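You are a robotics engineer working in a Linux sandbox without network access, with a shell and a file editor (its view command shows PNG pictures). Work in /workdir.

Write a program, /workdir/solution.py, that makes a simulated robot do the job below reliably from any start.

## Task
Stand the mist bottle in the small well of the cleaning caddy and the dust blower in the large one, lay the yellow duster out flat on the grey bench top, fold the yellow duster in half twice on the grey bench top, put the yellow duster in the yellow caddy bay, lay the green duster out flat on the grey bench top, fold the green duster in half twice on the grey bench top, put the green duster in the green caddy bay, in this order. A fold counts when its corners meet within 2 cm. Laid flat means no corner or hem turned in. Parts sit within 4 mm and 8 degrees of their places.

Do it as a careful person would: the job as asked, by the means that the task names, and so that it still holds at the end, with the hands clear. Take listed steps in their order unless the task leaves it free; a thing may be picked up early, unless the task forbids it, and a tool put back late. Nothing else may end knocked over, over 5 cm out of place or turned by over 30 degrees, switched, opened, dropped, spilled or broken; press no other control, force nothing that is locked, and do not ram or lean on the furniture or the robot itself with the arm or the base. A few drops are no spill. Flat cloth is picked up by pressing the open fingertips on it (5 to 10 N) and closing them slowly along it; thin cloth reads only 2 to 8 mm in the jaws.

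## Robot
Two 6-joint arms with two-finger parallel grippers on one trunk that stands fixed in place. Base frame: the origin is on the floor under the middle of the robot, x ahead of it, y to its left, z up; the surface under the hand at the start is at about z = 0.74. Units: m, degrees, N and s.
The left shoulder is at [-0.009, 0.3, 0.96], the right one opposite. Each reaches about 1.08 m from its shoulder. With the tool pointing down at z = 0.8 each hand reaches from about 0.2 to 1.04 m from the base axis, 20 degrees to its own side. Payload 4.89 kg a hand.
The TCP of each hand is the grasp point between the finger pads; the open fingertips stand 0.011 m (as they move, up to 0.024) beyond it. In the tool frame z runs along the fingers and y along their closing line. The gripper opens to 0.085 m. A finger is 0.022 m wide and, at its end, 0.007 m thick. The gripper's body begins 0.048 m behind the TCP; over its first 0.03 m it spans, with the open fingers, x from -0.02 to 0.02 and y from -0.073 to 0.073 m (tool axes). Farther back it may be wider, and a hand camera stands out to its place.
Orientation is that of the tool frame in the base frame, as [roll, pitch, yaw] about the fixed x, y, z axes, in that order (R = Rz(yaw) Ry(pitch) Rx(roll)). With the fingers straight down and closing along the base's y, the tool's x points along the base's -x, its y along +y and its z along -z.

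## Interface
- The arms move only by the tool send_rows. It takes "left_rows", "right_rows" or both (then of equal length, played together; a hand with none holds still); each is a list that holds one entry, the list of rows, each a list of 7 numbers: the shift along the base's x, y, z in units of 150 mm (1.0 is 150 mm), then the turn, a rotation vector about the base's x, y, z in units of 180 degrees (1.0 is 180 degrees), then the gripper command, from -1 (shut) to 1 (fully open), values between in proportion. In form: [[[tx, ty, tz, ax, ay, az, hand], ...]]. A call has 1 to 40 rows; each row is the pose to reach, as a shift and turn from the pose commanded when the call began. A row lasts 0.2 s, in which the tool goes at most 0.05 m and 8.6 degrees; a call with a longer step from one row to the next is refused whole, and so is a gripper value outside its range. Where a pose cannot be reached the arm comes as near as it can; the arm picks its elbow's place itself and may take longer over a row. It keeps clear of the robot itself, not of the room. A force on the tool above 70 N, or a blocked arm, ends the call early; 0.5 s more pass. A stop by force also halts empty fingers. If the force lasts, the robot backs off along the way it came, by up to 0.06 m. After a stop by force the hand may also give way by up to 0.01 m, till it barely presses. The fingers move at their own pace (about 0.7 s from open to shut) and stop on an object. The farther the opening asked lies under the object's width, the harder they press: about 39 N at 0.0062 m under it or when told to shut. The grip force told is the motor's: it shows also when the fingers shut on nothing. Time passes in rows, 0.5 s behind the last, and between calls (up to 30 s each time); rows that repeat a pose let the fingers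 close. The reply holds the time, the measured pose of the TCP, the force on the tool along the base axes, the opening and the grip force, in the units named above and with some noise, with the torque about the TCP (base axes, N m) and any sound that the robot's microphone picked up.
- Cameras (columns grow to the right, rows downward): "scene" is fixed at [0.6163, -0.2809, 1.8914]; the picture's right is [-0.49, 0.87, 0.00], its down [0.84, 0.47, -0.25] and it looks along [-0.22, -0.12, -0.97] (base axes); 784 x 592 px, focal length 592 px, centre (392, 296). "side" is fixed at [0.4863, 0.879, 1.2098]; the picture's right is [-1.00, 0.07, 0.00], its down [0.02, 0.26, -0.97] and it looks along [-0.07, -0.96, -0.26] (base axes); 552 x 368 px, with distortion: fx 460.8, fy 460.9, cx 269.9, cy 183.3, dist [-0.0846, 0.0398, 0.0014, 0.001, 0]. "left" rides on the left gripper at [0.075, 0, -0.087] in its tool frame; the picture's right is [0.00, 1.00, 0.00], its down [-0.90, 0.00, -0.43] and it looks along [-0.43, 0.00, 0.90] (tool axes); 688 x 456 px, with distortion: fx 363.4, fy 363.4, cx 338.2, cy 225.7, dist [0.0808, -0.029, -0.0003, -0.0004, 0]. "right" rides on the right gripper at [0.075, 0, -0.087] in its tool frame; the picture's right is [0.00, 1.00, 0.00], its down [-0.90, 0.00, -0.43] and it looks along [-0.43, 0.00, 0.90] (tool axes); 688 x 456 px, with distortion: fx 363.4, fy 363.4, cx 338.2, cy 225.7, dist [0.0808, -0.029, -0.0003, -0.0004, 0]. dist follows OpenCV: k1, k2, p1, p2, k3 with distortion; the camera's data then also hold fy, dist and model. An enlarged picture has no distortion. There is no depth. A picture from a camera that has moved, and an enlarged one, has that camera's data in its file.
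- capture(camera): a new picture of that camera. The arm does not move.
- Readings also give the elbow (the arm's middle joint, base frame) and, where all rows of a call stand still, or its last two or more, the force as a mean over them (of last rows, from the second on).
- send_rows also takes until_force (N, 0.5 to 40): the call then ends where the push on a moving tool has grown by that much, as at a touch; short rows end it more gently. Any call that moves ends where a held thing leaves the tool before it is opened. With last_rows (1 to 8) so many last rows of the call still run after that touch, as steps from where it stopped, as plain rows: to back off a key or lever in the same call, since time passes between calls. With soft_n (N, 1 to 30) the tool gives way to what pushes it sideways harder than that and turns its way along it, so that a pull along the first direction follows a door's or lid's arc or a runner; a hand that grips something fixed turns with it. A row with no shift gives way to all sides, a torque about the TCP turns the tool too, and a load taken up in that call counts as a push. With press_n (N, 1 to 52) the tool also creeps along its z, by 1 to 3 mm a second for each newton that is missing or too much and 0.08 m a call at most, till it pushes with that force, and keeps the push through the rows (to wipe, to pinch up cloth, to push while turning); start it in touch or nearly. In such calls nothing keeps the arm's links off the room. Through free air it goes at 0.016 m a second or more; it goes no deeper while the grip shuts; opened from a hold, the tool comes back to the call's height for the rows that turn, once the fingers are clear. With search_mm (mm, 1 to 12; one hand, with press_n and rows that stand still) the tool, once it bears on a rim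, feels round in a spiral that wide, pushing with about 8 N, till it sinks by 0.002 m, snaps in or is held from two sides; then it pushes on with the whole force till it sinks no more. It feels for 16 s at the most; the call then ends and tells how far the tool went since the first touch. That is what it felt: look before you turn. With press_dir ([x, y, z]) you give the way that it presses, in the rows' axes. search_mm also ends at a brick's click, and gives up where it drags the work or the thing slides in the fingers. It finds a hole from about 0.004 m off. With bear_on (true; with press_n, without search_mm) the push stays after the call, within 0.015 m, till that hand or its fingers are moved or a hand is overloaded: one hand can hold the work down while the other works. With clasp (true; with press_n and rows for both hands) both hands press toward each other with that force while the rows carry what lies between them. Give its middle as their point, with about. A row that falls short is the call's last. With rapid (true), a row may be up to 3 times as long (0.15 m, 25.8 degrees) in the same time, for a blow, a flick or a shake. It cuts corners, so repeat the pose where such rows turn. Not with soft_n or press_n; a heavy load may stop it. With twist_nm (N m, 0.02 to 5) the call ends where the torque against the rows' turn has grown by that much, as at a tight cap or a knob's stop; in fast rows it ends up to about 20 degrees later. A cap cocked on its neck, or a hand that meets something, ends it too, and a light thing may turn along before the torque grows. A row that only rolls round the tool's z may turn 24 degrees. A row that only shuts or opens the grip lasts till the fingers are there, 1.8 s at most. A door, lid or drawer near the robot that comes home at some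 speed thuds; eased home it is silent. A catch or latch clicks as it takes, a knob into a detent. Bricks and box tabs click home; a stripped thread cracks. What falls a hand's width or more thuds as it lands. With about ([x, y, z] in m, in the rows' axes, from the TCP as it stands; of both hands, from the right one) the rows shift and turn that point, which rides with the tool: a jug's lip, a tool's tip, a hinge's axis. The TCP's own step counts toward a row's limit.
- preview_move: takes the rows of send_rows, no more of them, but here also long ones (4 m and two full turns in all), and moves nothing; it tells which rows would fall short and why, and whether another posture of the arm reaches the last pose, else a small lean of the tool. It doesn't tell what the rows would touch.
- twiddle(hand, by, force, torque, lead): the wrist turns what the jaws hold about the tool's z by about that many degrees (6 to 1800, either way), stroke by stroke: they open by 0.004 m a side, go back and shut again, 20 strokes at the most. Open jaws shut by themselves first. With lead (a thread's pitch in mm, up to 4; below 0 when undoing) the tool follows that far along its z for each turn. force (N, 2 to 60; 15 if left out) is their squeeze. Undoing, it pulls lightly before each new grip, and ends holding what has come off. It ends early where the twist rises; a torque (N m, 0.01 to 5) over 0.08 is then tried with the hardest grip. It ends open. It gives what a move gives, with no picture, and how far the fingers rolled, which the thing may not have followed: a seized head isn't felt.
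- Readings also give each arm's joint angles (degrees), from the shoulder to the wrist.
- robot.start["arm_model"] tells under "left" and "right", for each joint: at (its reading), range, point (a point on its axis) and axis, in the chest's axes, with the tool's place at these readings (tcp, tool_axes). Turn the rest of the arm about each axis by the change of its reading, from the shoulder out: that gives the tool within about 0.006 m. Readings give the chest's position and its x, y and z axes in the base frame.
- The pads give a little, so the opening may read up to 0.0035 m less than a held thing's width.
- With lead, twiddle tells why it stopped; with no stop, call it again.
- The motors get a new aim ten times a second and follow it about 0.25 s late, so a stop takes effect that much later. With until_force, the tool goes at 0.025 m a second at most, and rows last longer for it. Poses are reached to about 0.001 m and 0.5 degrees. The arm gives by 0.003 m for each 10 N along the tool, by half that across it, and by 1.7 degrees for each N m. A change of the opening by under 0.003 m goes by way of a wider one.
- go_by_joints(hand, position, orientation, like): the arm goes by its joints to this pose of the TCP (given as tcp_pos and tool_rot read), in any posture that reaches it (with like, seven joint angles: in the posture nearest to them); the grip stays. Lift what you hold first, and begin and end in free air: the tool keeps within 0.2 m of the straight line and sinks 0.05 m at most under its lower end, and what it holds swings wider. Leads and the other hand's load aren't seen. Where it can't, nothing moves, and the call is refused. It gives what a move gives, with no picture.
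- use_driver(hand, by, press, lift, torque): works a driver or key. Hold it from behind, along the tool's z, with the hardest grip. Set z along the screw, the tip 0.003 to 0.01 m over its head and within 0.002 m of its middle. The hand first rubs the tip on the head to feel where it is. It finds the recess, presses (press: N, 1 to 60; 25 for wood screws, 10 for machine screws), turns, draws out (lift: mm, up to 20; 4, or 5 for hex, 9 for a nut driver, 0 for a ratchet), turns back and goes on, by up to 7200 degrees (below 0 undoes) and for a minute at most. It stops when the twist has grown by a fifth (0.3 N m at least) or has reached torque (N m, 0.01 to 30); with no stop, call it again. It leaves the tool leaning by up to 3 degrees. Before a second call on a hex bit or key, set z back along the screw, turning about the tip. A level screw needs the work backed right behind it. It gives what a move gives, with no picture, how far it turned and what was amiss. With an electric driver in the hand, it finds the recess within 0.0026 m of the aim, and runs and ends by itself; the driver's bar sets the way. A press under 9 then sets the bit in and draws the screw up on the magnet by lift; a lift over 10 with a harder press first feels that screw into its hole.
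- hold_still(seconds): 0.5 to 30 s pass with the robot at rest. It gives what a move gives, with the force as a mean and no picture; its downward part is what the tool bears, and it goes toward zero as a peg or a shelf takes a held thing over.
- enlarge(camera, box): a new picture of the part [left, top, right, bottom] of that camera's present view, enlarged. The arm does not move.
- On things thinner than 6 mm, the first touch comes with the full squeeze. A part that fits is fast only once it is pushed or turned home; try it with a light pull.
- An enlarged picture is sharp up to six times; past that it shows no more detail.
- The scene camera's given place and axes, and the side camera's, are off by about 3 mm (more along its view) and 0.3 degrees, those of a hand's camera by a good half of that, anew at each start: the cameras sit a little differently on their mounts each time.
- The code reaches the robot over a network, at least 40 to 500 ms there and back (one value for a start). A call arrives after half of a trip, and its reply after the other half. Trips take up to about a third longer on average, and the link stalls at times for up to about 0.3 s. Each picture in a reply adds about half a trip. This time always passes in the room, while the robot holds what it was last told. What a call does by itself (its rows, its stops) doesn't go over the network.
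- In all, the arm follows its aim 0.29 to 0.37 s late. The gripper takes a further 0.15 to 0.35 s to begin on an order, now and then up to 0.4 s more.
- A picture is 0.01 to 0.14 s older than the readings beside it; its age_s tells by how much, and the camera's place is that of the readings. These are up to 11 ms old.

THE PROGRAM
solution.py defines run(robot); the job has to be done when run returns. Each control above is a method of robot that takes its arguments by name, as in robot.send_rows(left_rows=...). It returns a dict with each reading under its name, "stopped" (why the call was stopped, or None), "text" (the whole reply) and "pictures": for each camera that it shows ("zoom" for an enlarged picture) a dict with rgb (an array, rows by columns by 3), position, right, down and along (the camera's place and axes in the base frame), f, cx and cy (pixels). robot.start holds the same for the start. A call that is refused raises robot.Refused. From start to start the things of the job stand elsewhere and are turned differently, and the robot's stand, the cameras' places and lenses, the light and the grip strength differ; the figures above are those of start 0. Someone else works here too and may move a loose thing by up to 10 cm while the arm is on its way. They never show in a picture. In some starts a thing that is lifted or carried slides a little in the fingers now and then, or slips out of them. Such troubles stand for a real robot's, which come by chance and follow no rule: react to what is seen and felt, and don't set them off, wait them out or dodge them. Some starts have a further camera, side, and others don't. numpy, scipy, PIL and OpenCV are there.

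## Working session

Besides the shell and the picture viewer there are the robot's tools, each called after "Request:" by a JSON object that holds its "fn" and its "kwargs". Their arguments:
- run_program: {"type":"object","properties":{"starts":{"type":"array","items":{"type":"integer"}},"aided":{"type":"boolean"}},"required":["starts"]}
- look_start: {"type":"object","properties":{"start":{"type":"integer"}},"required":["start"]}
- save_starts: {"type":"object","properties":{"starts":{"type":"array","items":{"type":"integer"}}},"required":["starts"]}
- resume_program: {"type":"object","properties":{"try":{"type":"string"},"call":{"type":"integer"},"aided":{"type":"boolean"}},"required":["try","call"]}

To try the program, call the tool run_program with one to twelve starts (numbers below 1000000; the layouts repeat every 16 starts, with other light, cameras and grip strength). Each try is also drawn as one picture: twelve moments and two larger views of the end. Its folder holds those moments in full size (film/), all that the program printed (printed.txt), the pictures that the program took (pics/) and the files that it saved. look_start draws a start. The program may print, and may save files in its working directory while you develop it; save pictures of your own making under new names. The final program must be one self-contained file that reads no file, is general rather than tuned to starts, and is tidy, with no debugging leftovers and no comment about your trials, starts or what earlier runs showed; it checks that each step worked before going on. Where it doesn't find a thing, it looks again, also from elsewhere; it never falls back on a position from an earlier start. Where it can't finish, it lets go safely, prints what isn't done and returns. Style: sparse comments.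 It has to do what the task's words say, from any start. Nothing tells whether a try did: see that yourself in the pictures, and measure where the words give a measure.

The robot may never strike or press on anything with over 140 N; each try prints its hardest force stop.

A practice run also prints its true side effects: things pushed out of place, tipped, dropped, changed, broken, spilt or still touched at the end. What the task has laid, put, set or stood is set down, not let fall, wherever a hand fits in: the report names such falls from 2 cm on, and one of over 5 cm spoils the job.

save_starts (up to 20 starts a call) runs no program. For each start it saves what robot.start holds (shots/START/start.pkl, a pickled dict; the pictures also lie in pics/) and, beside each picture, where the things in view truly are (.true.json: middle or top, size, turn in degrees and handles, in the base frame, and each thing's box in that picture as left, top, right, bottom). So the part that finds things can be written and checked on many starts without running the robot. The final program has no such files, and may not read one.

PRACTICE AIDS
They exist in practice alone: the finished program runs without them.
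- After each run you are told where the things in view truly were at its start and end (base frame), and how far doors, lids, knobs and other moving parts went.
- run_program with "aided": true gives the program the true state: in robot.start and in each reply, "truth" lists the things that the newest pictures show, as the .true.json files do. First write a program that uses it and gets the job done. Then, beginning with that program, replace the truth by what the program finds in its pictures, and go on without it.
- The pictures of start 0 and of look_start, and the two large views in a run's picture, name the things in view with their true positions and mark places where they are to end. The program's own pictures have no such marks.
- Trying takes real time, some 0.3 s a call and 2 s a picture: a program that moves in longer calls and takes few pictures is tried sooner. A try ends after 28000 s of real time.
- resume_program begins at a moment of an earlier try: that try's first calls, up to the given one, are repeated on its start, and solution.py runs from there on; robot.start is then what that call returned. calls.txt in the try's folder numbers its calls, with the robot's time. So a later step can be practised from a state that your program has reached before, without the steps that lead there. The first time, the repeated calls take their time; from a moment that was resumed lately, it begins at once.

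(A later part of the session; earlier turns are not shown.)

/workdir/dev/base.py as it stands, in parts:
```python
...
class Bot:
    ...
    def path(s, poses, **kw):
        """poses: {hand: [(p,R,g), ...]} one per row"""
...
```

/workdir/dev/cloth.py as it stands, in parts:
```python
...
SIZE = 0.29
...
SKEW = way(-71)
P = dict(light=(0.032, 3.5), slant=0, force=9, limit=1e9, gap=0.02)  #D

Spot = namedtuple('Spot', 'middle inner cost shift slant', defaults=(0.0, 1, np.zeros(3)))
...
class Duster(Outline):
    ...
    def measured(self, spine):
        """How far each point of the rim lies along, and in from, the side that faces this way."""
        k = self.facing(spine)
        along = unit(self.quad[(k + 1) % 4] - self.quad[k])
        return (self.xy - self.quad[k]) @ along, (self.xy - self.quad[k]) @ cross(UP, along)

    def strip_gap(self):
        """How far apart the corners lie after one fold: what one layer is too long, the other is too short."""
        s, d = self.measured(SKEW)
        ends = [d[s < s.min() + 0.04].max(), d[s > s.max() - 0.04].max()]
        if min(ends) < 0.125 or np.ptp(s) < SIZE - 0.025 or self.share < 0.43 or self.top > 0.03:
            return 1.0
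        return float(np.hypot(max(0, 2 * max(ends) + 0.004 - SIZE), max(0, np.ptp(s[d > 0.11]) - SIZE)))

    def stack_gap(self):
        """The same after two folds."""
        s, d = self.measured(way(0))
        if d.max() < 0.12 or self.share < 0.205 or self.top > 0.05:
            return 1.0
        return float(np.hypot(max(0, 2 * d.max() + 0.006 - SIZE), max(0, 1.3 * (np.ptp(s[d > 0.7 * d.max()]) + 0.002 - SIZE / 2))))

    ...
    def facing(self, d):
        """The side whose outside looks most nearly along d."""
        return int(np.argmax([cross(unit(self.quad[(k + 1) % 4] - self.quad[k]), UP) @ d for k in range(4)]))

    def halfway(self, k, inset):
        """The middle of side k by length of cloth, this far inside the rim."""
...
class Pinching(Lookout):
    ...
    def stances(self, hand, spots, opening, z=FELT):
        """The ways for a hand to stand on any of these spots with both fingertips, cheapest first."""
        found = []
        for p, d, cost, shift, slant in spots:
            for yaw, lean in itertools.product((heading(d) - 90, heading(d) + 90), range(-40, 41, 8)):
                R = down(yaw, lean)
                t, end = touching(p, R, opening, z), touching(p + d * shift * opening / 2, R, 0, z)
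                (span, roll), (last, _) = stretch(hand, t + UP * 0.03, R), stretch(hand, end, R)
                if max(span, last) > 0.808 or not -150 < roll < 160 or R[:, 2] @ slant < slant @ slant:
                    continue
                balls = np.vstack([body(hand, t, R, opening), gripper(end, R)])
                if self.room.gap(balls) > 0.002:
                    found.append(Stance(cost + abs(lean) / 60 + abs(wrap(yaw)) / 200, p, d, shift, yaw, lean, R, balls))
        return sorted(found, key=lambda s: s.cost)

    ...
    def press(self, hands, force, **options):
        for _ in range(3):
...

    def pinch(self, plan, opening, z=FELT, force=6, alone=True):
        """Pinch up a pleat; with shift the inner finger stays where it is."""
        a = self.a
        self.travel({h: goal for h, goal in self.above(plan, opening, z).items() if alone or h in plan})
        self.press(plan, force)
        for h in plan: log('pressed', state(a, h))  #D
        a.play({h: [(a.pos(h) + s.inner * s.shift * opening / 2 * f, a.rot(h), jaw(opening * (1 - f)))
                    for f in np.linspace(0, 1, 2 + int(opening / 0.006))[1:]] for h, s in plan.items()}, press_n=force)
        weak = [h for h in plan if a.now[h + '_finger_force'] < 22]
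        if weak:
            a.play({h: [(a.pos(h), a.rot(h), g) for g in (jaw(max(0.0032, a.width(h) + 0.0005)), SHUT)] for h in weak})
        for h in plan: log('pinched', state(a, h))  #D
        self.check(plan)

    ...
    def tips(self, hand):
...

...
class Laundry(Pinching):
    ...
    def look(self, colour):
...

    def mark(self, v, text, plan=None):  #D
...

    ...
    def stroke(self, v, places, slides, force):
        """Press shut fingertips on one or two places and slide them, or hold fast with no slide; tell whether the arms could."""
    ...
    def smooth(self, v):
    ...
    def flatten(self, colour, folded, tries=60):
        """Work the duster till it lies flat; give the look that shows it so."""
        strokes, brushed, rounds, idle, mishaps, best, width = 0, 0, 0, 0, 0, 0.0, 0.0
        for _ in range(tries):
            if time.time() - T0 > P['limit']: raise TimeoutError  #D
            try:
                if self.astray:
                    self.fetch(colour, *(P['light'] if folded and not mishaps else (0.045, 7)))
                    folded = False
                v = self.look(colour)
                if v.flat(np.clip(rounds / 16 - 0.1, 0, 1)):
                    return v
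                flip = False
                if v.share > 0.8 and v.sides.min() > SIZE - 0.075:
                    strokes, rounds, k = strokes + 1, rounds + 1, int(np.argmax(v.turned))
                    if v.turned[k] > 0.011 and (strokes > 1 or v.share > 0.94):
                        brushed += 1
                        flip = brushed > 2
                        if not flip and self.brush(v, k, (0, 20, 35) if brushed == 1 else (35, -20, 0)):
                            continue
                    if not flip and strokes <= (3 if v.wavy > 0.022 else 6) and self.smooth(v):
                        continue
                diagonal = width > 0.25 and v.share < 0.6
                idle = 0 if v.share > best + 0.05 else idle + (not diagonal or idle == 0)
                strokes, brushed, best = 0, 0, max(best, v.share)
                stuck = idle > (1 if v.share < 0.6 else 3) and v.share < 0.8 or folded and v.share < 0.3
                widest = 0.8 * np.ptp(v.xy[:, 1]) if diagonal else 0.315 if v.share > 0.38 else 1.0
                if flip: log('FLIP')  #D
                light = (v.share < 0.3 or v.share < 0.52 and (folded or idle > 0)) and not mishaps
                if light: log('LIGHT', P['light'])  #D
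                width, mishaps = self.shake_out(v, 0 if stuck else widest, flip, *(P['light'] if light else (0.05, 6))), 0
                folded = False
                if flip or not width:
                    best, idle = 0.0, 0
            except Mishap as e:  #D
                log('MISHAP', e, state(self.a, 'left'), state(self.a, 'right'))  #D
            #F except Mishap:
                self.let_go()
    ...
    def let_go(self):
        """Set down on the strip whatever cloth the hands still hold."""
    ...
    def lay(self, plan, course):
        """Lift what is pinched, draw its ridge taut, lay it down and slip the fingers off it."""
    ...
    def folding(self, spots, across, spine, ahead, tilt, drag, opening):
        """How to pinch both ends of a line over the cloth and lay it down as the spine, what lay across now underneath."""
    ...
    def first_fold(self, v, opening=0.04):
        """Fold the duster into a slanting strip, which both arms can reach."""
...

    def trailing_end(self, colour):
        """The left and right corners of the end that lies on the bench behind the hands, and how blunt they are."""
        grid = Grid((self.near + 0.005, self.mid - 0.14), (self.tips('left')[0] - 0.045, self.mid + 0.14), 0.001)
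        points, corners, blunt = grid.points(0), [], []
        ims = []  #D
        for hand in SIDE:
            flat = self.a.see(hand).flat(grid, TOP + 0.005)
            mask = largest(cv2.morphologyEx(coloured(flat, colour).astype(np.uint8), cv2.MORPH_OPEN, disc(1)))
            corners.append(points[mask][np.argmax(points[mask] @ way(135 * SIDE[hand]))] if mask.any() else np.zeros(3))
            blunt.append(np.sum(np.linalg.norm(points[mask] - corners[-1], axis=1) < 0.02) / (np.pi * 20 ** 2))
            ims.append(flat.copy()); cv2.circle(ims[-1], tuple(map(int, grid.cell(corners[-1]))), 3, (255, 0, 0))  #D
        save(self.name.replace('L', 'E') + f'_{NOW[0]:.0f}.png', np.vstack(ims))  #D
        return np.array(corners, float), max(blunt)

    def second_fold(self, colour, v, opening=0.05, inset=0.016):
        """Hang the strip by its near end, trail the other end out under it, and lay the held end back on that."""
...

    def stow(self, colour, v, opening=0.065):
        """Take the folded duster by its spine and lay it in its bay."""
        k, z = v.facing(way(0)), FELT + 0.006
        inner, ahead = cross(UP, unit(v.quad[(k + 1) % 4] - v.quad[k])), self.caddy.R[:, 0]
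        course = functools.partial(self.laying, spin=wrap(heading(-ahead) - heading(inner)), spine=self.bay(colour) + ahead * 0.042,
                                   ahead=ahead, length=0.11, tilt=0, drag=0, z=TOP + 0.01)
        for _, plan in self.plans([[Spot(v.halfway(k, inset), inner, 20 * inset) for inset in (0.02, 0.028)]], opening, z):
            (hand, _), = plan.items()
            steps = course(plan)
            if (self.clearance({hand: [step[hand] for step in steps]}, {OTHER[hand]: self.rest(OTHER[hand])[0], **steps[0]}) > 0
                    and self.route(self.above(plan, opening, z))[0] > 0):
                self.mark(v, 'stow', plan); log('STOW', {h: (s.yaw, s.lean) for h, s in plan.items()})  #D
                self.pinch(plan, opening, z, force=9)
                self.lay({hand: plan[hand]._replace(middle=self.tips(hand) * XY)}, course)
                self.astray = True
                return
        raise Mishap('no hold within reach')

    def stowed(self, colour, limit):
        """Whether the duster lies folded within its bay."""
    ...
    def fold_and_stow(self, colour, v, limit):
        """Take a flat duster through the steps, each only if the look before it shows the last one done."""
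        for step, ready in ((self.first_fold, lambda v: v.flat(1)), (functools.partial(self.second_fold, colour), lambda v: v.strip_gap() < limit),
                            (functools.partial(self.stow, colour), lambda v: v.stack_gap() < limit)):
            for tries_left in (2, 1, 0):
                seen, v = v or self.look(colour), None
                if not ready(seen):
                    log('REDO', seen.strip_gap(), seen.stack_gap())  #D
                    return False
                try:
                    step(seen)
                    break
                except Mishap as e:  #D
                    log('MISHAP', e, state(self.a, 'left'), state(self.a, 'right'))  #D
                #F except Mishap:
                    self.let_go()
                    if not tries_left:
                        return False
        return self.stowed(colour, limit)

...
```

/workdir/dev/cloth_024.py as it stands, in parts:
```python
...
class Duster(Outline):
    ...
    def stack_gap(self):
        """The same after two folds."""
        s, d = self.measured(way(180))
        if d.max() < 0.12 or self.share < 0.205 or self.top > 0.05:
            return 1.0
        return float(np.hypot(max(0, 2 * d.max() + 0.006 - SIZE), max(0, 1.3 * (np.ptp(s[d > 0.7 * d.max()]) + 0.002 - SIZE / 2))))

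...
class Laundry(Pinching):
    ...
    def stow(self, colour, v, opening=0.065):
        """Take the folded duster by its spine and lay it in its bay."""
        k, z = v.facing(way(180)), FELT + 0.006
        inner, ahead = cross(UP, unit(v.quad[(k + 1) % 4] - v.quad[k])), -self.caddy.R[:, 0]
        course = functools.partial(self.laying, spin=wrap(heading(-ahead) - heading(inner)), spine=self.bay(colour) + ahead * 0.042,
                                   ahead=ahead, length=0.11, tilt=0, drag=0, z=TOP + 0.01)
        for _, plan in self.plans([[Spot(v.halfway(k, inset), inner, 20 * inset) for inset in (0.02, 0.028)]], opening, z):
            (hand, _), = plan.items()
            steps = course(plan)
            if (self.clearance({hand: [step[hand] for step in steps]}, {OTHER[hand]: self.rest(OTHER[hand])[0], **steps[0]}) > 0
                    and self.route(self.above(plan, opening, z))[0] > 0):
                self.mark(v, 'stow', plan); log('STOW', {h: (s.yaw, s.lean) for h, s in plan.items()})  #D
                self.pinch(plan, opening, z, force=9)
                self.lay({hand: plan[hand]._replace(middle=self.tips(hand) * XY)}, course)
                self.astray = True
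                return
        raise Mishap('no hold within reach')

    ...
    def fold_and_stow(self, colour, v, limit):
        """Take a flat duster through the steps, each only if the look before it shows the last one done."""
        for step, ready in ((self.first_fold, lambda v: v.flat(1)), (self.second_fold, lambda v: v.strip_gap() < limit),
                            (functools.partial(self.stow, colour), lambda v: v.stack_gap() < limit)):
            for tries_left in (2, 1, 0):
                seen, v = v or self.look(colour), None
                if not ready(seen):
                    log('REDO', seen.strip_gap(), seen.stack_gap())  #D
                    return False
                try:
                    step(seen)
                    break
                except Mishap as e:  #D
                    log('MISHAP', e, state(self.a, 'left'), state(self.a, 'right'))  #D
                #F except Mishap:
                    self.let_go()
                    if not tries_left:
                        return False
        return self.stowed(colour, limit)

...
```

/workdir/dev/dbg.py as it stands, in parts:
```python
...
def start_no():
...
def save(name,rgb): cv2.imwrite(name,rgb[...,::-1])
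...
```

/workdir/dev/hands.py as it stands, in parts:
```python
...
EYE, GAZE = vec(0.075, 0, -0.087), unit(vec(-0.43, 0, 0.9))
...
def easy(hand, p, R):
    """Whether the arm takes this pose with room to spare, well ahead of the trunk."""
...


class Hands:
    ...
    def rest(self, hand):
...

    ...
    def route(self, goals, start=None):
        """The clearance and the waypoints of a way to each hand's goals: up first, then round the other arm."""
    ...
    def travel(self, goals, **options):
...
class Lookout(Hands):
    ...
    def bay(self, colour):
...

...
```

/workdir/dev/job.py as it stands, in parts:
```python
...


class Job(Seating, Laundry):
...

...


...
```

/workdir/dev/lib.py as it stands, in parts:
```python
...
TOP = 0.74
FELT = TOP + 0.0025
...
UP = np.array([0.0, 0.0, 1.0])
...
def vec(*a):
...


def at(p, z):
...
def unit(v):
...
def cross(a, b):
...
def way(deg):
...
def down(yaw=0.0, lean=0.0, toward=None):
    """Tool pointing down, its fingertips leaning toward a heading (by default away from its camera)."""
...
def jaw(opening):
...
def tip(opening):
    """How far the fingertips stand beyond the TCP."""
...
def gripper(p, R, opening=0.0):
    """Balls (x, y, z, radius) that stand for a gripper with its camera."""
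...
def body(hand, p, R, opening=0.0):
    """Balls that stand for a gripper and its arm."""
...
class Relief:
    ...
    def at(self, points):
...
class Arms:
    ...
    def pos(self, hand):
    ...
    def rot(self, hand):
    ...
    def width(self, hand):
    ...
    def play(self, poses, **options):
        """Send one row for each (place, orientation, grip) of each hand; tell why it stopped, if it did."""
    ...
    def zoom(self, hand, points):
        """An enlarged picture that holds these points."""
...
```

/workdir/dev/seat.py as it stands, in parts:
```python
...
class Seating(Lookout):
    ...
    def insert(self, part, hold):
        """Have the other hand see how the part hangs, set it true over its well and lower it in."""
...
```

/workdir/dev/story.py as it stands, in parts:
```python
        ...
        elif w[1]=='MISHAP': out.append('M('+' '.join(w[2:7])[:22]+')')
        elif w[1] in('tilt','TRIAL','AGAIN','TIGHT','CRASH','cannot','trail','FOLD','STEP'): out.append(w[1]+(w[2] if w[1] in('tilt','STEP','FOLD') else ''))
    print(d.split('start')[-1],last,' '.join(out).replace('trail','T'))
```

```bash
cd /workdir; python3 - <<'E'
import re
s=open('dev/cloth.py').read()
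a=s.index("    def trailing_end(self, colour):"); b=s.index("    def stow(self, colour, v")
new='''    def second_fold(self, v, opening=0.042):
        """Fold the strip across, its spine toward the robot."""
        opening = P['opening']  #D
        k = v.facing(SKEW)
        spine, hems = v.halfway(k, 0.013), v.halfway(k + 2, P['inset'])
        u = unit(spine - hems)
        across = cross(u, UP)
        spots = [Spot(p - across * P['bias'], across, 0, 0, slant) for p, slant in ((spine, -u * 0.13), (hems, u * 0.01))]
        plan, course = self.folding(spots, across, vec(self.near + 0.075, self.mid, 0), way(180), 25, 0.05, opening)
        self.mark(v, 'fold', plan); log('FOLD', 2, P['opening'], P['inset'], P['force'], P['pace'])  #D
        self.pinch(plan, opening, force=P['force'])
        log('CATCH', self.a.width('left'), self.a.width('right'))  #D
        if P.get('hook') and P['hook'](plan): return  #D
        self.lay(plan, course)

'''
s=s[:a]+new+s[b:]
s=s.replace("s, d = self.measured(way(0))\n        if d.max() < 0.12","s, d = self.measured(way(180))\n        if d.max() < 0.12")
s=s.replace("k, z = v.facing(way(0)), FELT + 0.006","k, z = v.facing(way(180)), FELT + 0.006").replace("- v.quad[k])), self.caddy.R[:, 0]","- v.quad[k])), -self.caddy.R[:, 0]")
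s=s.replace("(functools.partial(self.second_fold, colour), lambda","(self.second_fold, lambda")
s=s.replace("P = dict(light=(0.032, 3.5), slant=0, force=9, limit=1e9, gap=0.02)  #D","LIGHT = (0.038, 3)\nP = dict(opening=0.042, inset=0.018, bias=0.004, pace=0.006, force=9, limit=1e9, gap=0.02)  #D")
s=s.replace("*(P['light'] if","*(LIGHT if").replace("log('LIGHT', P['light'])","log('LIGHT')")
old=s[s.index("        a.play({h: [(a.pos(h) + s.inner * s.shift * opening / 2 * f"):s.index("        weak = [h")]
s=s.replace(old,'''        pace = P['pace'] if P.get('trial') else 0.006  #D
        closing = np.linspace(0, 1, 2 + int(opening / (pace or 0.006)))[1:]
        # Rows that only shut the grip wait for the fingers, and meanwhile a lower layer creeps out; so each shifts a little.
        waver = 0.0006 * (np.arange(len(closing), 0, -1) % 2 * 2 - 1) * bool(pace)
        a.play({h: [(a.pos(h) + s.inner * (opening / 2 * f if s.shift else w), a.rot(h), jaw(opening * (1 - f)))
                    for f, w in zip(closing, waver)] for h, s in plan.items()}, press_n=force)
''')
s=s.replace("""                balls = np.vstack([body(hand, t, R, opening), gripper(end, R)])
""","""                if P.get('outward') and hand == 'left' and R[1, 0] < 0: continue  #D
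                balls = np.vstack([body(hand, t, R, opening), gripper(end, R)])
""")
s=s.replace("""        strokes, brushed, rounds, idle, mishaps, best, width = 0, 0, 0, 0, 0, 0.0, 0.0
""","""        strokes, brushed, rounds, idle, mishaps, best, width, smoothed = 0, 0, 0, 0, 0, 0.0, 0.0, []
""")
s=s.replace("""                    if not flip and strokes <= (3 if v.wavy > 0.022 else 6) and self.smooth(v):
""","""                    smoothed = smoothed * (strokes > 1) + [v.share]
                    if not flip and strokes <= 6 and np.sum(np.diff(smoothed) < 0.01) < 2 and self.smooth(v):
""")
open('dev/cloth.py','w').write(s)
E
grep -n "shift" dev/cloth.py | head -20
cat > solution.py <<'E'
import sys; sys.path.insert(0,'/workdir/dev')
from job import *
def shot(a,h,name,c,half):
    p=a.zoom(h,[c+vec(x,y,0)*half for x in(-1,1) for y in(-1,1)]); save(name+'.png',p.rgb); pickle.dump(p.data,open(name+'.pkl','wb'))
def aim(target,dist,yaw,pitch):
    R=down(yaw,pitch-25.5)
    return target-R@GAZE*dist-R@EYE,R,1.0
def close(w,name,c,yaws=(-90,-70,-110,-50),half=0.04):
    for pitch,yaw in itertools.product((50,40,30,20),yaws):
        goal={'left':[aim(c,0.27,yaw,pitch)],'right':w.rest('right')}
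        if easy('left',*goal['left'][0][:2]) and w.route(goal)[0]>0:
            w.travel(goal,hold=2); return shot(w.a,'left',f'{name}{w.n:02d}',c,half)
    log('noview')
TRIALS=[(0.042,0.015,7,0.006),(0.042,0.021,12,0.006),(0.042,0.015,7,0),(0.032,0.021,9,0.006),(0.055,0.021,9,0.006),(0.042,0.021,7,0.02),(0.042,0.021,7,0.006)]
@guarded
def run(robot):
    w=Job(Arms(robot)); a=w.a; S=start_no(); colour='yellow'; P['limit']=1900; log('STEP',colour); fake=os.environ.get('FAKE')
    def fold(v,setting,only):
        def hook(plan):
            P['outward']=P['trial']=False
            shot(a,'left',f'P{w.n:02d}',w.tips('left')+UP*0.012,0.022)
            if only:
                w.press(plan,5); o=P['opening']+0.004
                a.play({h:[(a.pos(h)+s.inner*0.0006*(-1)**i-a.rot(h)[:,2]*(tip(o*f)-tip(0)),a.rot(h),jaw(o*f)) for i,f in enumerate(np.linspace(0,1,8)[1:])] for h,s in plan.items()},press_n=5)
            return only
        P.update(zip(('opening','inset','force','pace'),setting),hook=hook,outward=True,trial=True)
        try:
            try: w.second_fold(v)
            except Mishap as e:
                if 'reach' not in str(e): raise
                log('inward'); P['outward']=False; w.second_fold(v)
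        finally: P['outward']=P['trial']=False
    t=S*2
    for n in range(1 if fake else 9):
        if time.time()-T0>P['limit']-300: return
        v=w.flatten(colour,n>0)
        if not v: return
        try:
            w.first_fold(v); v=w.look(colour)
            if v.strip_gap()>0.035: log('REDO'); continue
            for _ in range(4 if (S//16)%2==0 and not fake else 0):
                if time.time()-T0>P['limit']: return
                t+=1; fold(v,TRIALS[t%len(TRIALS)],True); v=w.look(colour)
                k=v.facing(SKEW)
                if v.sides[(k+2)%4]<SIZE-0.012:
                    p,q=v.quad[(k+2)%4],v.quad[(k+3)%4]; u=unit(q-p); i=cross(UP,u); d=(SIZE+0.006-v.sides[(k+2)%4])/2
                    w.stroke(v,[p+u*0.02+i*0.03,q-u*0.02+i*0.03],[-u*d,u*d],5); v=w.look(colour)
                if v.strip_gap()>0.045: break
            if v.strip_gap()>0.035: log('REDO'); continue
            fold(v,(0.042,(0.015,0.021)[(S+n)%2],9,0.006),False); v=w.look(colour); close(w,'F',at(v.quad[v.facing(way(90))],TOP)+vec(-0.01,-0.008,0))
            if v.stack_gap()<0.04:
                w.stow(colour,v); w.stowed(colour,0.02)
                close(w,'G',w.bay(colour)+vec(0.06,0.06,0))
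        except Mishap as e: log('MISHAP',e); w.let_go()
E
for l in 0 3 4; do python3 dev/fake.py $l 2>&1 | tail -5; grep -E 'FOLD|tilt|MISH|inward|noview|STOW' /tmp/fake/000_start$l/log.txt | cut -c1-200; done
```

```text
8:Spot = namedtuple('Spot', 'middle inner cost shift slant', defaults=(0.0, 1, np.zeros(3)))
9:Stance = namedtuple('Stance', 'cost middle inner shift yaw lean R balls')
172:        for p, d, cost, shift, slant in spots:
175:                t, end = touching(p, R, opening, z), touching(p + d * shift * opening / 2, R, 0, z)
182:                    found.append(Stance(cost + abs(lean) / 60 + abs(wrap(yaw)) / 200, p, d, shift, yaw, lean, R, balls))
207:        """Pinch up a pleat; with shift the inner finger stays where it is."""
214:        # Rows that only shut the grip wait for the fingers, and meanwhile a lower layer creeps out; so each shifts a little.
216:        a.play({h: [(a.pos(h) + s.inner * (opening / 2 * f if s.shift else w), a.rot(h), jaw(opening * (1 - f)))
ok 0 186
[93|24|c56] tilt 20 0.03333 {left:(-89.98 0) right:(90.02 0)} (71 76 71 73)
[93|24|c56] FOLD 1
[124|28|c71] tilt 25 0.9667 {right:(-249.5 8) left:(-69.51 8)} (24 32 24 32)
[124|28|c71] FOLD 2 0.042 0.015 9 0.006
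[156|30|c89] STOW {left:(-89.98 0)}
ok 3 129
[37|18|c22] tilt 20 0.8333 {left:(-89.72 8) right:(90.28 0)} (72 78 71 74)
[37|18|c22] FOLD 1
[68|22|c37] tilt 25 1.433 {right:(-69.95 -24) left:(-69.95 8)} (20 32 27 32)
[68|22|c37] FOLD 2 0.042 0.021 9 0.006
[98|24|c55] STOW {left:(-89.99 0)}
ok 4 133
[36|15|c22] tilt 20 0.03333 {left:(-89.96 0) right:(90.04 0)} (71 76 71 73)
[36|15|c22] FOLD 1
[67|18|c37] tilt 25 1.1 {right:(-250.1 8) left:(-70.11 8)} (24 32 24 32)
[67|19|c37] FOLD 2 0.042 0.015 9 0.006
[98|21|c55] STOW {left:(89.54 0)}
```

Request:
{"fn": "run_program", "kwargs": {"starts": [256,258,259,265,269,272,275,276,284,285,308,317], "aided": true}}

```text
start 256: the program ran to its end; ended at 694 s after 297 calls; force stops 0; side effects: cloth yellow is still touched; picture: runs/028_start256/film.png
truly, at the start (base frame, m): mist bottle middle [0.444, -0.123, 0.8], turned -54.0 degrees; dust blower middle [0.593, -0.365, 0.799], turned -173.0 degrees; yellow duster middle [0.555, -0.772, 0.765]; grey bench top top [0.648, -0.227, 0.74], turned -90.0 degrees; yellow caddy bay top [0.585, -0.192, 0.744], turned -90.0 degrees; green duster middle [0.712, -0.798, 0.762]; green caddy bay top [0.392, -0.192, 0.744], turned -90.0 degrees; cleaning caddy middle [0.488, -0.155, 0.753], turned -90.0 degrees; cloth tub middle [0.643, -0.78, 0.765], turned -99.0 degrees
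truly, at the end (base frame, m): mist bottle middle [0.444, -0.123, 0.8], turned -54.0 degrees; dust blower middle [0.593, -0.365, 0.799], turned -173.0 degrees; yellow duster middle [0.827, -0.001, 0.743]; grey bench top top [0.648, -0.227, 0.74], turned -90.0 degrees; yellow caddy bay top [0.585, -0.192, 0.744], turned -90.0 degrees; green duster middle [0.711, -0.797, 0.761]; green caddy bay top [0.392, -0.192, 0.744], turned -90.0 degrees; cleaning caddy middle [0.488, -0.155, 0.753], turned -90.0 degrees; teal t-shirt middle [0.607, 0.324, 0.774]; wash basket middle [0.51, 0.332, 0.775], turned -90.0 degrees; teal t-shirt middle [0.413, 0.34, 0.774]
crash, see log

start 258: the program ran to its end; ended at 683 s after 281 calls; force stops 0; side effects: none; picture: runs/028_start258/film.png
truly, at the start (base frame, m): mist bottle middle [0.577, -0.19, 0.8], turned 116.0 degrees; dust blower middle [0.449, 0.076, 0.799], turned 167.0 degrees; yellow duster middle [0.668, -0.475, 0.765]; grey bench top top [0.598, -0.177, 0.74], turned -90.0 degrees; yellow caddy bay top [0.535, -0.142, 0.744], turned -90.0 degrees; green duster middle [0.513, -0.439, 0.762]; green caddy bay top [0.342, -0.142, 0.744], turned -90.0 degrees; cleaning caddy middle [0.438, -0.105, 0.753], turned -90.0 degrees; cloth tub middle [0.58, -0.46, 0.765], turned 77.0 degrees
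truly, at the end (base frame, m): mist bottle middle [0.576, -0.19, 0.8], turned 117.0 degrees; dust blower middle [0.449, 0.076, 0.799], turned 167.0 degrees; yellow duster middle [0.81, -0.014, 0.743]; grey bench top top [0.598, -0.177, 0.74], turned -90.0 degrees; yellow caddy bay top [0.535, -0.142, 0.744], turned -90.0 degrees; green duster middle [0.513, -0.439, 0.761]; green caddy bay top [0.342, -0.142, 0.744], turned -90.0 degrees; teal t-shirt middle [0.557, 0.375, 0.774]; wash basket middle [0.46, 0.382, 0.775], turned -90.0 degrees; teal t-shirt middle [0.363, 0.39, 0.774]

start 259: the program ran to its end; ended at 641 s after 278 calls; force stops 0; side effects: none; picture: runs/028_start259/film.png
truly, at the start (base frame, m): mist bottle middle [0.415, 0.122, 0.758], turned -88.0 degrees; dust blower middle [0.696, -0.403, 0.799], turned -126.0 degrees; yellow duster middle [0.513, -0.762, 0.765]; grey bench top top [0.648, -0.277, 0.74], turned -90.0 degrees; yellow caddy bay top [0.585, -0.242, 0.744], turned -90.0 degrees; green duster middle [0.67, -0.733, 0.762]; green caddy bay top [0.392, -0.242, 0.744], turned -90.0 degrees; cleaning caddy middle [0.488, -0.205, 0.753], turned -90.0 degrees; cloth tub middle [0.599, -0.74, 0.765], turned -80.0 degrees; teal t-shirt middle [0.413, 0.29, 0.774]
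truly, at the end (base frame, m): mist bottle middle [0.415, 0.122, 0.758], turned -88.0 degrees; dust blower middle [0.696, -0.403, 0.799], turned -126.0 degrees; yellow duster middle [0.867, -0.066, 0.744]; grey bench top top [0.648, -0.277, 0.74], turned -90.0 degrees; yellow caddy bay top [0.585, -0.242, 0.744], turned -90.0 degrees; green duster middle [0.669, -0.734, 0.761]; green caddy bay top [0.392, -0.242, 0.744], turned -90.0 degrees; teal t-shirt middle [0.607, 0.275, 0.774]; wash basket middle [0.51, 0.282, 0.775], turned -90.0 degrees; teal t-shirt middle [0.413, 0.29, 0.774]

start 265: the program ran to its end; ended at 613 s after 271 calls; force stops 0; side effects: none; picture: runs/028_start265/film.png
truly, at the start (base frame, m): mist bottle middle [0.433, -0.238, 0.8], turned -162.0 degrees; dust blower middle [0.545, -0.214, 0.803], turned 72.0 degrees; yellow duster middle [0.646, -0.594, 0.765]; grey bench top top [0.648, -0.227, 0.74], turned -90.0 degrees; yellow caddy bay top [0.585, -0.192, 0.744], turned -90.0 degrees; green duster middle [0.489, -0.569, 0.762]; green caddy bay top [0.392, -0.192, 0.744], turned -90.0 degrees; cloth tub middle [0.558, -0.586, 0.765], turned 81.0 degrees; cleaning caddy middle [0.488, -0.155, 0.753], turned -90.0 degrees
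truly, at the end (base frame, m): mist bottle middle [0.433, -0.238, 0.8], turned -162.0 degrees; dust blower middle [0.545, -0.214, 0.803], turned 72.0 degrees; yellow duster middle [0.821, -0.01, 0.748]; grey bench top top [0.648, -0.227, 0.74], turned -90.0 degrees; yellow caddy bay top [0.585, -0.192, 0.744], turned -90.0 degrees; green duster middle [0.49, -0.569, 0.761]; green caddy bay top [0.392, -0.192, 0.744], turned -90.0 degrees; cloth tub middle [0.558, -0.586, 0.765], turned 81.0 degrees; teal t-shirt middle [0.603, 0.326, 0.774]; wash basket middle [0.504, 0.334, 0.775], turned -90.0 degrees; cleaning caddy middle [0.488, -0.155, 0.753], turned -90.0 degrees

start 269: the program ran to its end; ended at 620 s after 271 calls; force stops 0; side effects: cloth yellow is still touched; picture: runs/028_start269/film.png
truly, at the start (base frame, m): mist bottle middle [0.449, -0.048, 0.796], turned 102.0 degrees; dust blower middle [0.649, -0.386, 0.799], turned -50.0 degrees; yellow duster middle [0.649, -0.582, 0.765]; grey bench top top [0.648, -0.277, 0.74], turned -90.0 degrees; yellow caddy bay top [0.585, -0.242, 0.744], turned -90.0 degrees; green duster middle [0.493, -0.611, 0.762]; green caddy bay top [0.392, -0.242, 0.744], turned -90.0 degrees; cleaning caddy middle [0.488, -0.205, 0.753], turned -90.0 degrees; cloth tub middle [0.563, -0.604, 0.765], turned 101.0 degrees; teal t-shirt middle [0.607, 0.275, 0.774]; wash basket middle [0.51, 0.282, 0.775], turned -90.0 degrees
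truly, at the end (base frame, m): mist bottle middle [0.449, -0.048, 0.796], turned 102.0 degrees; dust blower middle [0.649, -0.386, 0.799], turned -50.0 degrees; yellow duster middle [0.728, -0.058, 0.751]; grey bench top top [0.648, -0.277, 0.74], turned -90.0 degrees; yellow caddy bay top [0.585, -0.242, 0.744], turned -90.0 degrees; green duster middle [0.493, -0.611, 0.761]; green caddy bay top [0.392, -0.242, 0.744], turned -90.0 degrees; cleaning caddy middle [0.488, -0.205, 0.753], turned -90.0 degrees; teal t-shirt middle [0.607, 0.275, 0.774]; wash basket middle [0.51, 0.282, 0.775], turned -90.0 degrees; teal t-shirt middle [0.413, 0.29, 0.774]
crash, see log

start 272: the program ran to its end; ended at 629 s after 283 calls; force stops 0; side effects: cloth yellow is still touched; picture: runs/028_start272/film.png
truly, at the start (base frame, m): mist bottle middle [0.444, -0.123, 0.8], turned -54.0 degrees; dust blower middle [0.593, -0.365, 0.799], turned -172.0 degrees; yellow duster middle [0.555, -0.772, 0.765]; grey bench top top [0.648, -0.227, 0.74], turned -90.0 degrees; yellow caddy bay top [0.585, -0.192, 0.744], turned -90.0 degrees; green duster middle [0.712, -0.797, 0.762]; green caddy bay top [0.392, -0.192, 0.744], turned -90.0 degrees; cleaning caddy middle [0.488, -0.155, 0.753], turned -90.0 degrees
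truly, at the end (base frame, m): mist bottle middle [0.444, -0.123, 0.8], turned -54.0 degrees; dust blower middle [0.593, -0.365, 0.799], turned -172.0 degrees; yellow duster middle [0.79, -0.017, 0.746]; grey bench top top [0.648, -0.227, 0.74], turned -90.0 degrees; yellow caddy bay top [0.585, -0.192, 0.744], turned -90.0 degrees; green duster middle [0.712, -0.797, 0.761]; green caddy bay top [0.392, -0.192, 0.744], turned -90.0 degrees; cleaning caddy middle [0.488, -0.155, 0.753], turned -90.0 degrees; teal t-shirt middle [0.607, 0.325, 0.774]; wash basket middle [0.51, 0.332, 0.775], turned -90.0 degrees; teal t-shirt middle [0.413, 0.34, 0.774]
crash, see log

start 275: the program ran to its end; ended at 641 s after 307 calls; force stops 0; side effects: cloth yellow is still touched; picture: runs/028_start275/film.png
truly, at the start (base frame, m): mist bottle middle [0.415, 0.121, 0.758], turned -88.0 degrees; dust blower middle [0.696, -0.403, 0.799], turned -126.0 degrees; yellow duster middle [0.513, -0.762, 0.765]; grey bench top top [0.648, -0.277, 0.74], turned -90.0 degrees; yellow caddy bay top [0.584, -0.242, 0.744], turned -90.0 degrees; green duster middle [0.669, -0.733, 0.762]; green caddy bay top [0.391, -0.242, 0.744], turned -90.0 degrees; cloth tub middle [0.599, -0.74, 0.765], turned -80.0 degrees; cleaning caddy middle [0.488, -0.205, 0.753], turned -90.0 degrees
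truly, at the end (base frame, m): mist bottle middle [0.415, 0.121, 0.758], turned -88.0 degrees; dust blower middle [0.696, -0.403, 0.799], turned -126.0 degrees; yellow duster middle [0.83, -0.047, 0.744]; grey bench top top [0.648, -0.277, 0.74], turned -90.0 degrees; yellow caddy bay top [0.584, -0.242, 0.744], turned -90.0 degrees; green duster middle [0.668, -0.734, 0.761]; green caddy bay top [0.391, -0.242, 0.744], turned -90.0 degrees; cleaning caddy middle [0.488, -0.205, 0.753], turned -90.0 degrees; teal t-shirt middle [0.607, 0.274, 0.774]; wash basket middle [0.51, 0.282, 0.775], turned -90.0 degrees; teal t-shirt middle [0.413, 0.29, 0.774]
crash, see log

start 276: the program ran to its end; ended at 684 s after 324 calls; force stops 0; side effects: none; picture: runs/028_start276/film.png
truly, at the start (base frame, m): mist bottle middle [0.456, -0.312, 0.796], turned -171.0 degrees; dust blower middle [0.534, -0.043, 0.811], turned 86.0 degrees; yellow duster middle [0.534, -0.71, 0.765]; grey bench top top [0.648, -0.227, 0.74], turned -90.0 degrees; yellow caddy bay top [0.585, -0.192, 0.744], turned -90.0 degrees; green duster middle [0.689, -0.746, 0.762]; green caddy bay top [0.392, -0.192, 0.744], turned -90.0 degrees; cleaning caddy middle [0.488, -0.155, 0.753], turned -90.0 degrees; cloth tub middle [0.622, -0.724, 0.765], turned -103.0 degrees
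truly, at the end (base frame, m): mist bottle middle [0.456, -0.312, 0.796], turned -171.0 degrees; dust blower middle [0.534, -0.043, 0.811], turned 86.0 degrees; yellow duster middle [0.869, 0.005, 0.743]; grey bench top top [0.648, -0.227, 0.74], turned -90.0 degrees; yellow caddy bay top [0.585, -0.192, 0.744], turned -90.0 degrees; green duster middle [0.689, -0.746, 0.761]; green caddy bay top [0.392, -0.192, 0.744], turned -90.0 degrees; teal t-shirt middle [0.607, 0.325, 0.774]; wash basket middle [0.51, 0.332, 0.775], turned -90.0 degrees; cleaning caddy middle [0.488, -0.155, 0.753], turned -90.0 degrees; teal t-shirt middle [0.413, 0.34, 0.774]
crash, see log

start 284: the program ran to its end; ended at 615 s after 273 calls; force stops 0; side effects: cloth yellow is still touched; picture: runs/028_start284/film.png
truly, at the start (base frame, m): mist bottle middle [0.425, 0.108, 0.766], turned -68.0 degrees; dust blower middle [0.509, 0.191, 0.799], turned 46.0 degrees; yellow duster middle [0.595, -0.363, 0.765]; grey bench top top [0.598, -0.077, 0.74], turned -90.0 degrees; yellow caddy bay top [0.534, -0.042, 0.744], turned -90.0 degrees; green duster middle [0.438, -0.389, 0.762]; green caddy bay top [0.341, -0.042, 0.744], turned -90.0 degrees; cleaning caddy middle [0.438, -0.005, 0.753], turned -90.0 degrees; cloth tub middle [0.509, -0.383, 0.765], turned 99.0 degrees
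truly, at the end (base frame, m): mist bottle middle [0.425, 0.108, 0.766], turned -67.0 degrees; dust blower middle [0.509, 0.191, 0.799], turned 46.0 degrees; yellow duster middle [0.726, -0.033, 0.745]; grey bench top top [0.598, -0.077, 0.74], turned -90.0 degrees; yellow caddy bay top [0.534, -0.042, 0.744], turned -90.0 degrees; green duster middle [0.439, -0.389, 0.761]; green caddy bay top [0.341, -0.042, 0.744], turned -90.0 degrees; cleaning caddy middle [0.438, -0.005, 0.753], turned -90.0 degrees; cloth tub middle [0.509, -0.383, 0.765], turned 99.0 degrees; teal t-shirt middle [0.557, 0.475, 0.774]; wash basket middle [0.46, 0.482, 0.775], turned -90.0 degrees
crash, see log

start 285: the program ran to its end; ended at 615 s after 276 calls; force stops 0; side effects: cloth yellow is still touched; picture: runs/028_start285/film.png
truly, at the start (base frame, m): mist bottle middle [0.449, -0.048, 0.796], turned 102.0 degrees; dust blower middle [0.649, -0.386, 0.799], turned -50.0 degrees; yellow duster middle [0.649, -0.582, 0.765]; grey bench top top [0.648, -0.277, 0.74], turned -90.0 degrees; yellow caddy bay top [0.585, -0.242, 0.744], turned -90.0 degrees; green duster middle [0.493, -0.611, 0.762]; green caddy bay top [0.392, -0.242, 0.744], turned -90.0 degrees; cloth tub middle [0.563, -0.604, 0.765], turned 101.0 degrees; cleaning caddy middle [0.488, -0.205, 0.753], turned -90.0 degrees; teal t-shirt middle [0.607, 0.275, 0.774]
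truly, at the end (base frame, m): mist bottle middle [0.449, -0.048, 0.796], turned 102.0 degrees; dust blower middle [0.649, -0.386, 0.799], turned -50.0 degrees; yellow duster middle [0.911, -0.04, 0.747]; grey bench top top [0.648, -0.277, 0.74], turned -90.0 degrees; yellow caddy bay top [0.585, -0.242, 0.744], turned -90.0 degrees; green duster middle [0.493, -0.611, 0.761]; green caddy bay top [0.392, -0.242, 0.744], turned -90.0 degrees; teal t-shirt middle [0.607, 0.275, 0.774]
crash, see log

start 308: the program ran to its end; ended at 583 s after 273 calls; force stops 0; side effects: none; picture: runs/028_start308/film.png
truly, at the start (base frame, m): mist bottle middle [0.456, -0.312, 0.796], turned -171.0 degrees; dust blower middle [0.534, -0.043, 0.811], turned 86.0 degrees; yellow duster middle [0.534, -0.71, 0.765]; grey bench top top [0.648, -0.227, 0.74], turned -90.0 degrees; yellow caddy bay top [0.585, -0.192, 0.744], turned -90.0 degrees; green duster middle [0.689, -0.746, 0.762]; green caddy bay top [0.392, -0.192, 0.744], turned -90.0 degrees; cleaning caddy middle [0.488, -0.155, 0.753], turned -90.0 degrees; cloth tub middle [0.622, -0.724, 0.765], turned -103.0 degrees
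truly, at the end (base frame, m): mist bottle middle [0.456, -0.312, 0.796], turned -171.0 degrees; dust blower middle [0.534, -0.043, 0.811], turned 86.0 degrees; yellow duster middle [0.578, -0.193, 0.751]; grey bench top top [0.648, -0.227, 0.74], turned -90.0 degrees; yellow caddy bay top [0.585, -0.192, 0.744], turned -90.0 degrees; green duster middle [0.689, -0.746, 0.761]; green caddy bay top [0.392, -0.192, 0.744], turned -90.0 degrees; cleaning caddy middle [0.488, -0.155, 0.753], turned -90.0 degrees; teal t-shirt middle [0.607, 0.325, 0.774]; cloth tub middle [0.622, -0.724, 0.765], turned -103.0 degrees; wash basket middle [0.51, 0.332, 0.775], turned -90.0 degrees; teal t-shirt middle [0.413, 0.34, 0.774]

start 317: the program ran to its end; ended at 668 s after 291 calls; force stops 0; side effects: none; picture: runs/028_start317/film.png
truly, at the start (base frame, m): mist bottle middle [0.449, -0.048, 0.796], turned 102.0 degrees; dust blower middle [0.649, -0.386, 0.799], turned -50.0 degrees; yellow duster middle [0.649, -0.582, 0.765]; grey bench top top [0.648, -0.277, 0.74], turned -90.0 degrees; yellow caddy bay top [0.585, -0.242, 0.744], turned -90.0 degrees; green duster middle [0.493, -0.611, 0.762]; green caddy bay top [0.392, -0.242, 0.744], turned -90.0 degrees; cloth tub middle [0.563, -0.604, 0.765], turned 101.0 degrees; cleaning caddy middle [0.488, -0.205, 0.753], turned -90.0 degrees; teal t-shirt middle [0.607, 0.275, 0.774]; wash basket middle [0.51, 0.282, 0.775], turned -90.0 degrees; teal t-shirt middle [0.413, 0.29, 0.774]
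truly, at the end (base frame, m): mist bottle middle [0.449, -0.048, 0.796], turned 102.0 degrees; dust blower middle [0.649, -0.386, 0.799], turned -50.0 degrees; yellow duster middle [0.855, -0.038, 0.742]; grey bench top top [0.648, -0.277, 0.74], turned -90.0 degrees; yellow caddy bay top [0.585, -0.242, 0.744], turned -90.0 degrees; green duster middle [0.493, -0.611, 0.761]; green caddy bay top [0.392, -0.242, 0.744], turned -90.0 degrees; teal t-shirt middle [0.607, 0.275, 0.774]; wash basket middle [0.51, 0.282, 0.775], turned -90.0 degrees; cleaning caddy middle [0.488, -0.205, 0.753], turned -90.0 degrees; teal t-shirt middle [0.413, 0.29, 0.774]
crash, see log
```

```bash
cd /workdir; sed -i "s/w\[1\]+(w\[2\] if w\[1\] in('tilt','STEP','FOLD') else '')/w[1]+(w[2] if w[1] in('tilt','STEP','FOLD') else '')+('('+','.join(w[3:])+')' if w[1]=='FOLD' and len(w)>3 else '')/" dev/story.py; python3 dev/story.py 028 | sed 's/tilt2[05] //g; s/0\.0//g'
```

```text
256 [694|1926|c297] STEPyellow [01:0.21] T [02:0.44] 22+ [03:0.94] d d [04:0.97] brush [05:0.82] brush [06:0.83] FLIP 21- [07:0.73] 18- [08:0.95] brush TIGHT [09:0.89] d [10:0.98] FOLD1 [11:0.51 g20] FOLD2(42,15,7,0) C3.4/2.4 [12:0.51 g327] FOLD2(32,21,9,06) C3.1/2.1 [13:0.50 g323] FOLD2(55,21,9,06) C4.6/3.6 [14:0.49 g324] FOLD2(42,21,7,2) C3.6/2.7 [15:0.49 g330] FOLD2(42,15,9,06) C2.6/2.9 [16:0.28 g53] [17:0.28] l T [18:0.49] 20+ [19:0.52] l M(the cloth is not in) [20:0.47] T [21:0.48] 11+ [22:0.46] l 11+ [23:0.65] 19- CRASH
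258 [682|1997|c281] STEPyellow [01:0.20] T [02:0.21] l 16- [03:0.70] M(the cloth is not in) [04:0.66] 19+ [05:0.97] cannot brush [06:0.93] d [07:0.96] d [08:0.97] FOLD1 [09:0.50 g8] FOLD2(42,21,7,06) C3.7/3.0 [10:0.50 g296] FOLD2(42,15,7,06) C5.0/4.2 [11:0.50 g298] FOLD2(42,21,12,06) C3.8/3.3 [12:0.50 g298] FOLD2(42,15,7,0) C4.8/3.3 [13:0.50 g294] FOLD2(42,15,9,06) C4.3/3.4 [14:0.25 g13] STOW [15:0.21] BAY5/0 [16:0.21] T [17:0.36] 19- [18:0.46] 17+ [19:0.59] 21- [20:0.98] d [21:0.99] FOLD1 [22:0.50 g15]
259 [640|1942|c278] STEPyellow [01:0.20] T [02:0.30] 15+ [03:0.38] 18- [04:0.88] d d [05:0.96] d TIGHT [06:1.00] FOLD1 [07:0.52 g28] FOLD2(42,21,12,06) C3.3/2.9 [08:0.51 g313] FOLD2(42,15,7,0) C3.3/3.4 [09:0.50 g306] FOLD2(32,21,9,06) C2.1/2.9 [10:0.51 g309] FOLD2(55,21,9,06) C3.3/3.3 [11:0.51 g306] FOLD2(42,21,9,06) C3.6/2.7 [12:0.27 g35] STOW [13:0.26] BAY24/0 [14:0.26] T [15:0.35] 18+ [16:0.35] l 20- [17:0.44] 20+ [18:0.54] 19- [19:0.91] d [20:0.98] FOLD1 [21:0.50 g9]
265 [607|1933|c269] STEPyellow [01:0.20] T [02:0.35] 20+ [03:0.54] 20- [04:0.56] 20- [05:0.56] T [06:0.48] 20- [07:0.47] l 21- [08:0.47] l T [09:0.34] 30+ TIGHT [10:0.56] 22- [11:0.83] 20+ [12:0.91] d d [13:0.96] FOLD1 [14:0.48 g0] FOLD2(42,21,7,06) C4.2/3.1 [15:0.48 g288] FOLD2(42,15,7,06) C3.9/3.5 [16:0.48 g290] FOLD2(42,21,12,06) C2.5/9.0 [17:0.47 g280] d [18:0.50] FOLD2(42,15,7,0) C2.0/3.3 [19:0.49 g297] FOLD2(42,21,9,06) C2.6/3.2 [20:0.29 g68]
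269 [620|1905|c271] STEPyellow [01:0.20] T [02:0.36] 20- [03:0.66] 20- [04:0.72] 23- [05:0.96] d [06:0.95] d d [07:0.96] FOLD1 [08:0.50 g16] FOLD2(42,15,7,06) C9.2/3.1 [09:0.50 g323] FOLD2(42,21,12,06) C10.3/3.9 [10:0.50 g312] FOLD2(42,15,7,0) C3.6/3.0 [11:0.49 g302] FOLD2(32,21,9,06) C3.6/3.6 [12:0.49 g305] FOLD2(42,21,9,06) C10.3/4.0 [13:0.25 g27] STOW [14:0.26] BAY28/0 [15:0.26] T [16:0.23] l 11+ [17:0.29] l 21- TIGHT [18:0.31] l M(the cloth is not in) [19:0.30] T [20:0.24] l 23- CRASH
272 [629|1902|c283] STEPyellow [01:0.20] T [02:0.27] l 18- [03:0.65] 12+ [04:0.76] 21- [05:0.98] d [06:0.99] FOLD1 [07:0.47 g5] FOLD2(42,15,9,06) C2.6/2.9 [08:0.28 g67] [09:0.28] l T M(stopped in row 10 (lef) [10:0.17] T [11:0.31] 11+ [12:0.67] 20- [13:0.92] d [14:0.98] d [15:0.99] FOLD1 [16:0.48 g9] FOLD2(42,21,9,06) C3.4/3.6 [17:0.24 g10] STOW [18:0.23] BAY6/0 [19:0.24] T [20:0.37] 17+ [21:0.60] 25- CRASH
275 [641|1987|c307] STEPyellow [01:0.20] T [02:0.42] 24- [03:0.48] 16+ [04:0.79] 21- [05:0.99] brush TIGHT [06:0.96] M(the fold is out of) [07:0.96] cannot d TIGHT [08:0.96] cannot cannot d cannot [09:0.96] 21- [10:0.94] d d [11:1.01] FOLD1 [12:0.49 g7] FOLD2(42,15,9,06) C2.7/3.1 [13:0.25 g14] STOW [14:0.24] BAY8/0 [15:0.24] T [16:0.30] 18+ [17:0.29] l 21- [18:0.43] 20- [19:0.50] 23- [20:0.56] 20+ [21:0.58] 20- CRASH
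276 [684|1922|c324] STEPyellow [01:0.20] T [02:0.44] 26- [03:0.69] 20+ [04:0.95] cannot brush [05:0.93] d d [06:0.92] cannot d d [07:0.99] FOLD1 [08:0.51 g15] FOLD2(42,15,9,06) C3.6/2.3 [09:0.27 g31] STOW [10:0.26] BAY28/0 [11:0.27] T [12:0.23] l M(the cloth is not in) [13:0.22] 6- [14:0.21] l T [15:0.49] 23+ [16:0.69] 18- [17:0.92] d d [18:0.95] cannot brush TIGHT [19:0.86] brush [20:0.87] FLIP 22- [21:0.80] M(the cloth is not in) [22:0.73] 12- [23:0.91] d d CRASH
284 [615|1943|c273] STEPyellow [01:0.20] T M(out of reach left [0.5) [02:0.18] 16- [03:0.24] l 23+ [04:0.43] 17- [05:0.83] cannot d cannot [06:0.81] cannot cannot d d [07:0.93] d [08:0.95] d [09:0.95] 20- [10:0.95] d [11:0.98] FOLD1 [12:0.50 g7] FOLD2(42,15,9,06) C2.7/2.9 [13:0.26 g24] STOW [14:0.25] BAY29/0 [15:0.25] T [16:0.30] M(the cloth is not in) [17:0.28] 30+ [18:0.28] l M(the cloth is not in) [19:0.30] 17- [20:0.45] 20- CRASH
285 [615|1952|c276] STEPyellow [01:0.20] T [02:0.21] l 22+ [03:0.32] 18+ [04:0.33] l 19+ [05:0.35] l T [06:0.38] 23- [07:0.44] 20+ TIGHT [08:0.77] M(the cloth is not in) [09:0.72] 20- [10:0.89] d d TIGHT [11:0.92] d [12:1.00] FOLD1 [13:0.50 g16] FOLD2(42,21,9,06) C5.7/2.6 [14:0.26 g40] [15:0.26] l T [16:0.39] 13- [17:0.41] l 16- [18:0.45] l T [19:0.39] 16- [20:0.42] l 29+ CRASH
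308 [579|1666|c271] STEPyellow [01:0.21] T [02:0.19] l 14- [03:0.57] 21- [04:0.88] 21+ [05:0.94] cannot brush TIGHT [06:0.90] d d [07:1.00] FOLD1 [08:0.50 g3] FOLD2(42,15,9,06) C2.3/2.4 [09:0.31 g69] [10:0.31] l 8+ TIGHT [11:0.58] 20- [12:0.90] d d [13:0.93] d TIGHT [14:0.94] d [15:0.94] 20+ [16:0.95] d d [17:1.00] FOLD1 [18:0.50 g9] FOLD2(42,21,9,06) C4.8/3.1 [19:0.25 g14] STOW [20:0.26] BAY21/0
317 [668|1933|c291] STEPyellow [01:0.19] T [02:0.21] l M(the cloth is not in) [03:0.21] M(the cloth is not in) [04:0.19] T [05:0.26] l 17+ [06:0.29] l 25+ [07:0.40] 14- [08:0.81] 20+ [09:0.93] d d [10:0.95] d d [11:0.96] FOLD1 [12:0.48 g2] FOLD2(42,21,9,06) C3.5/2.4 [13:0.25 g23] STOW [14:0.25] BAY34/0 [15:0.25] T [16:0.34] 9+ [17:0.36] l 18- [18:0.69] 19- [19:0.86] d d [20:0.91] d d CRASH
```

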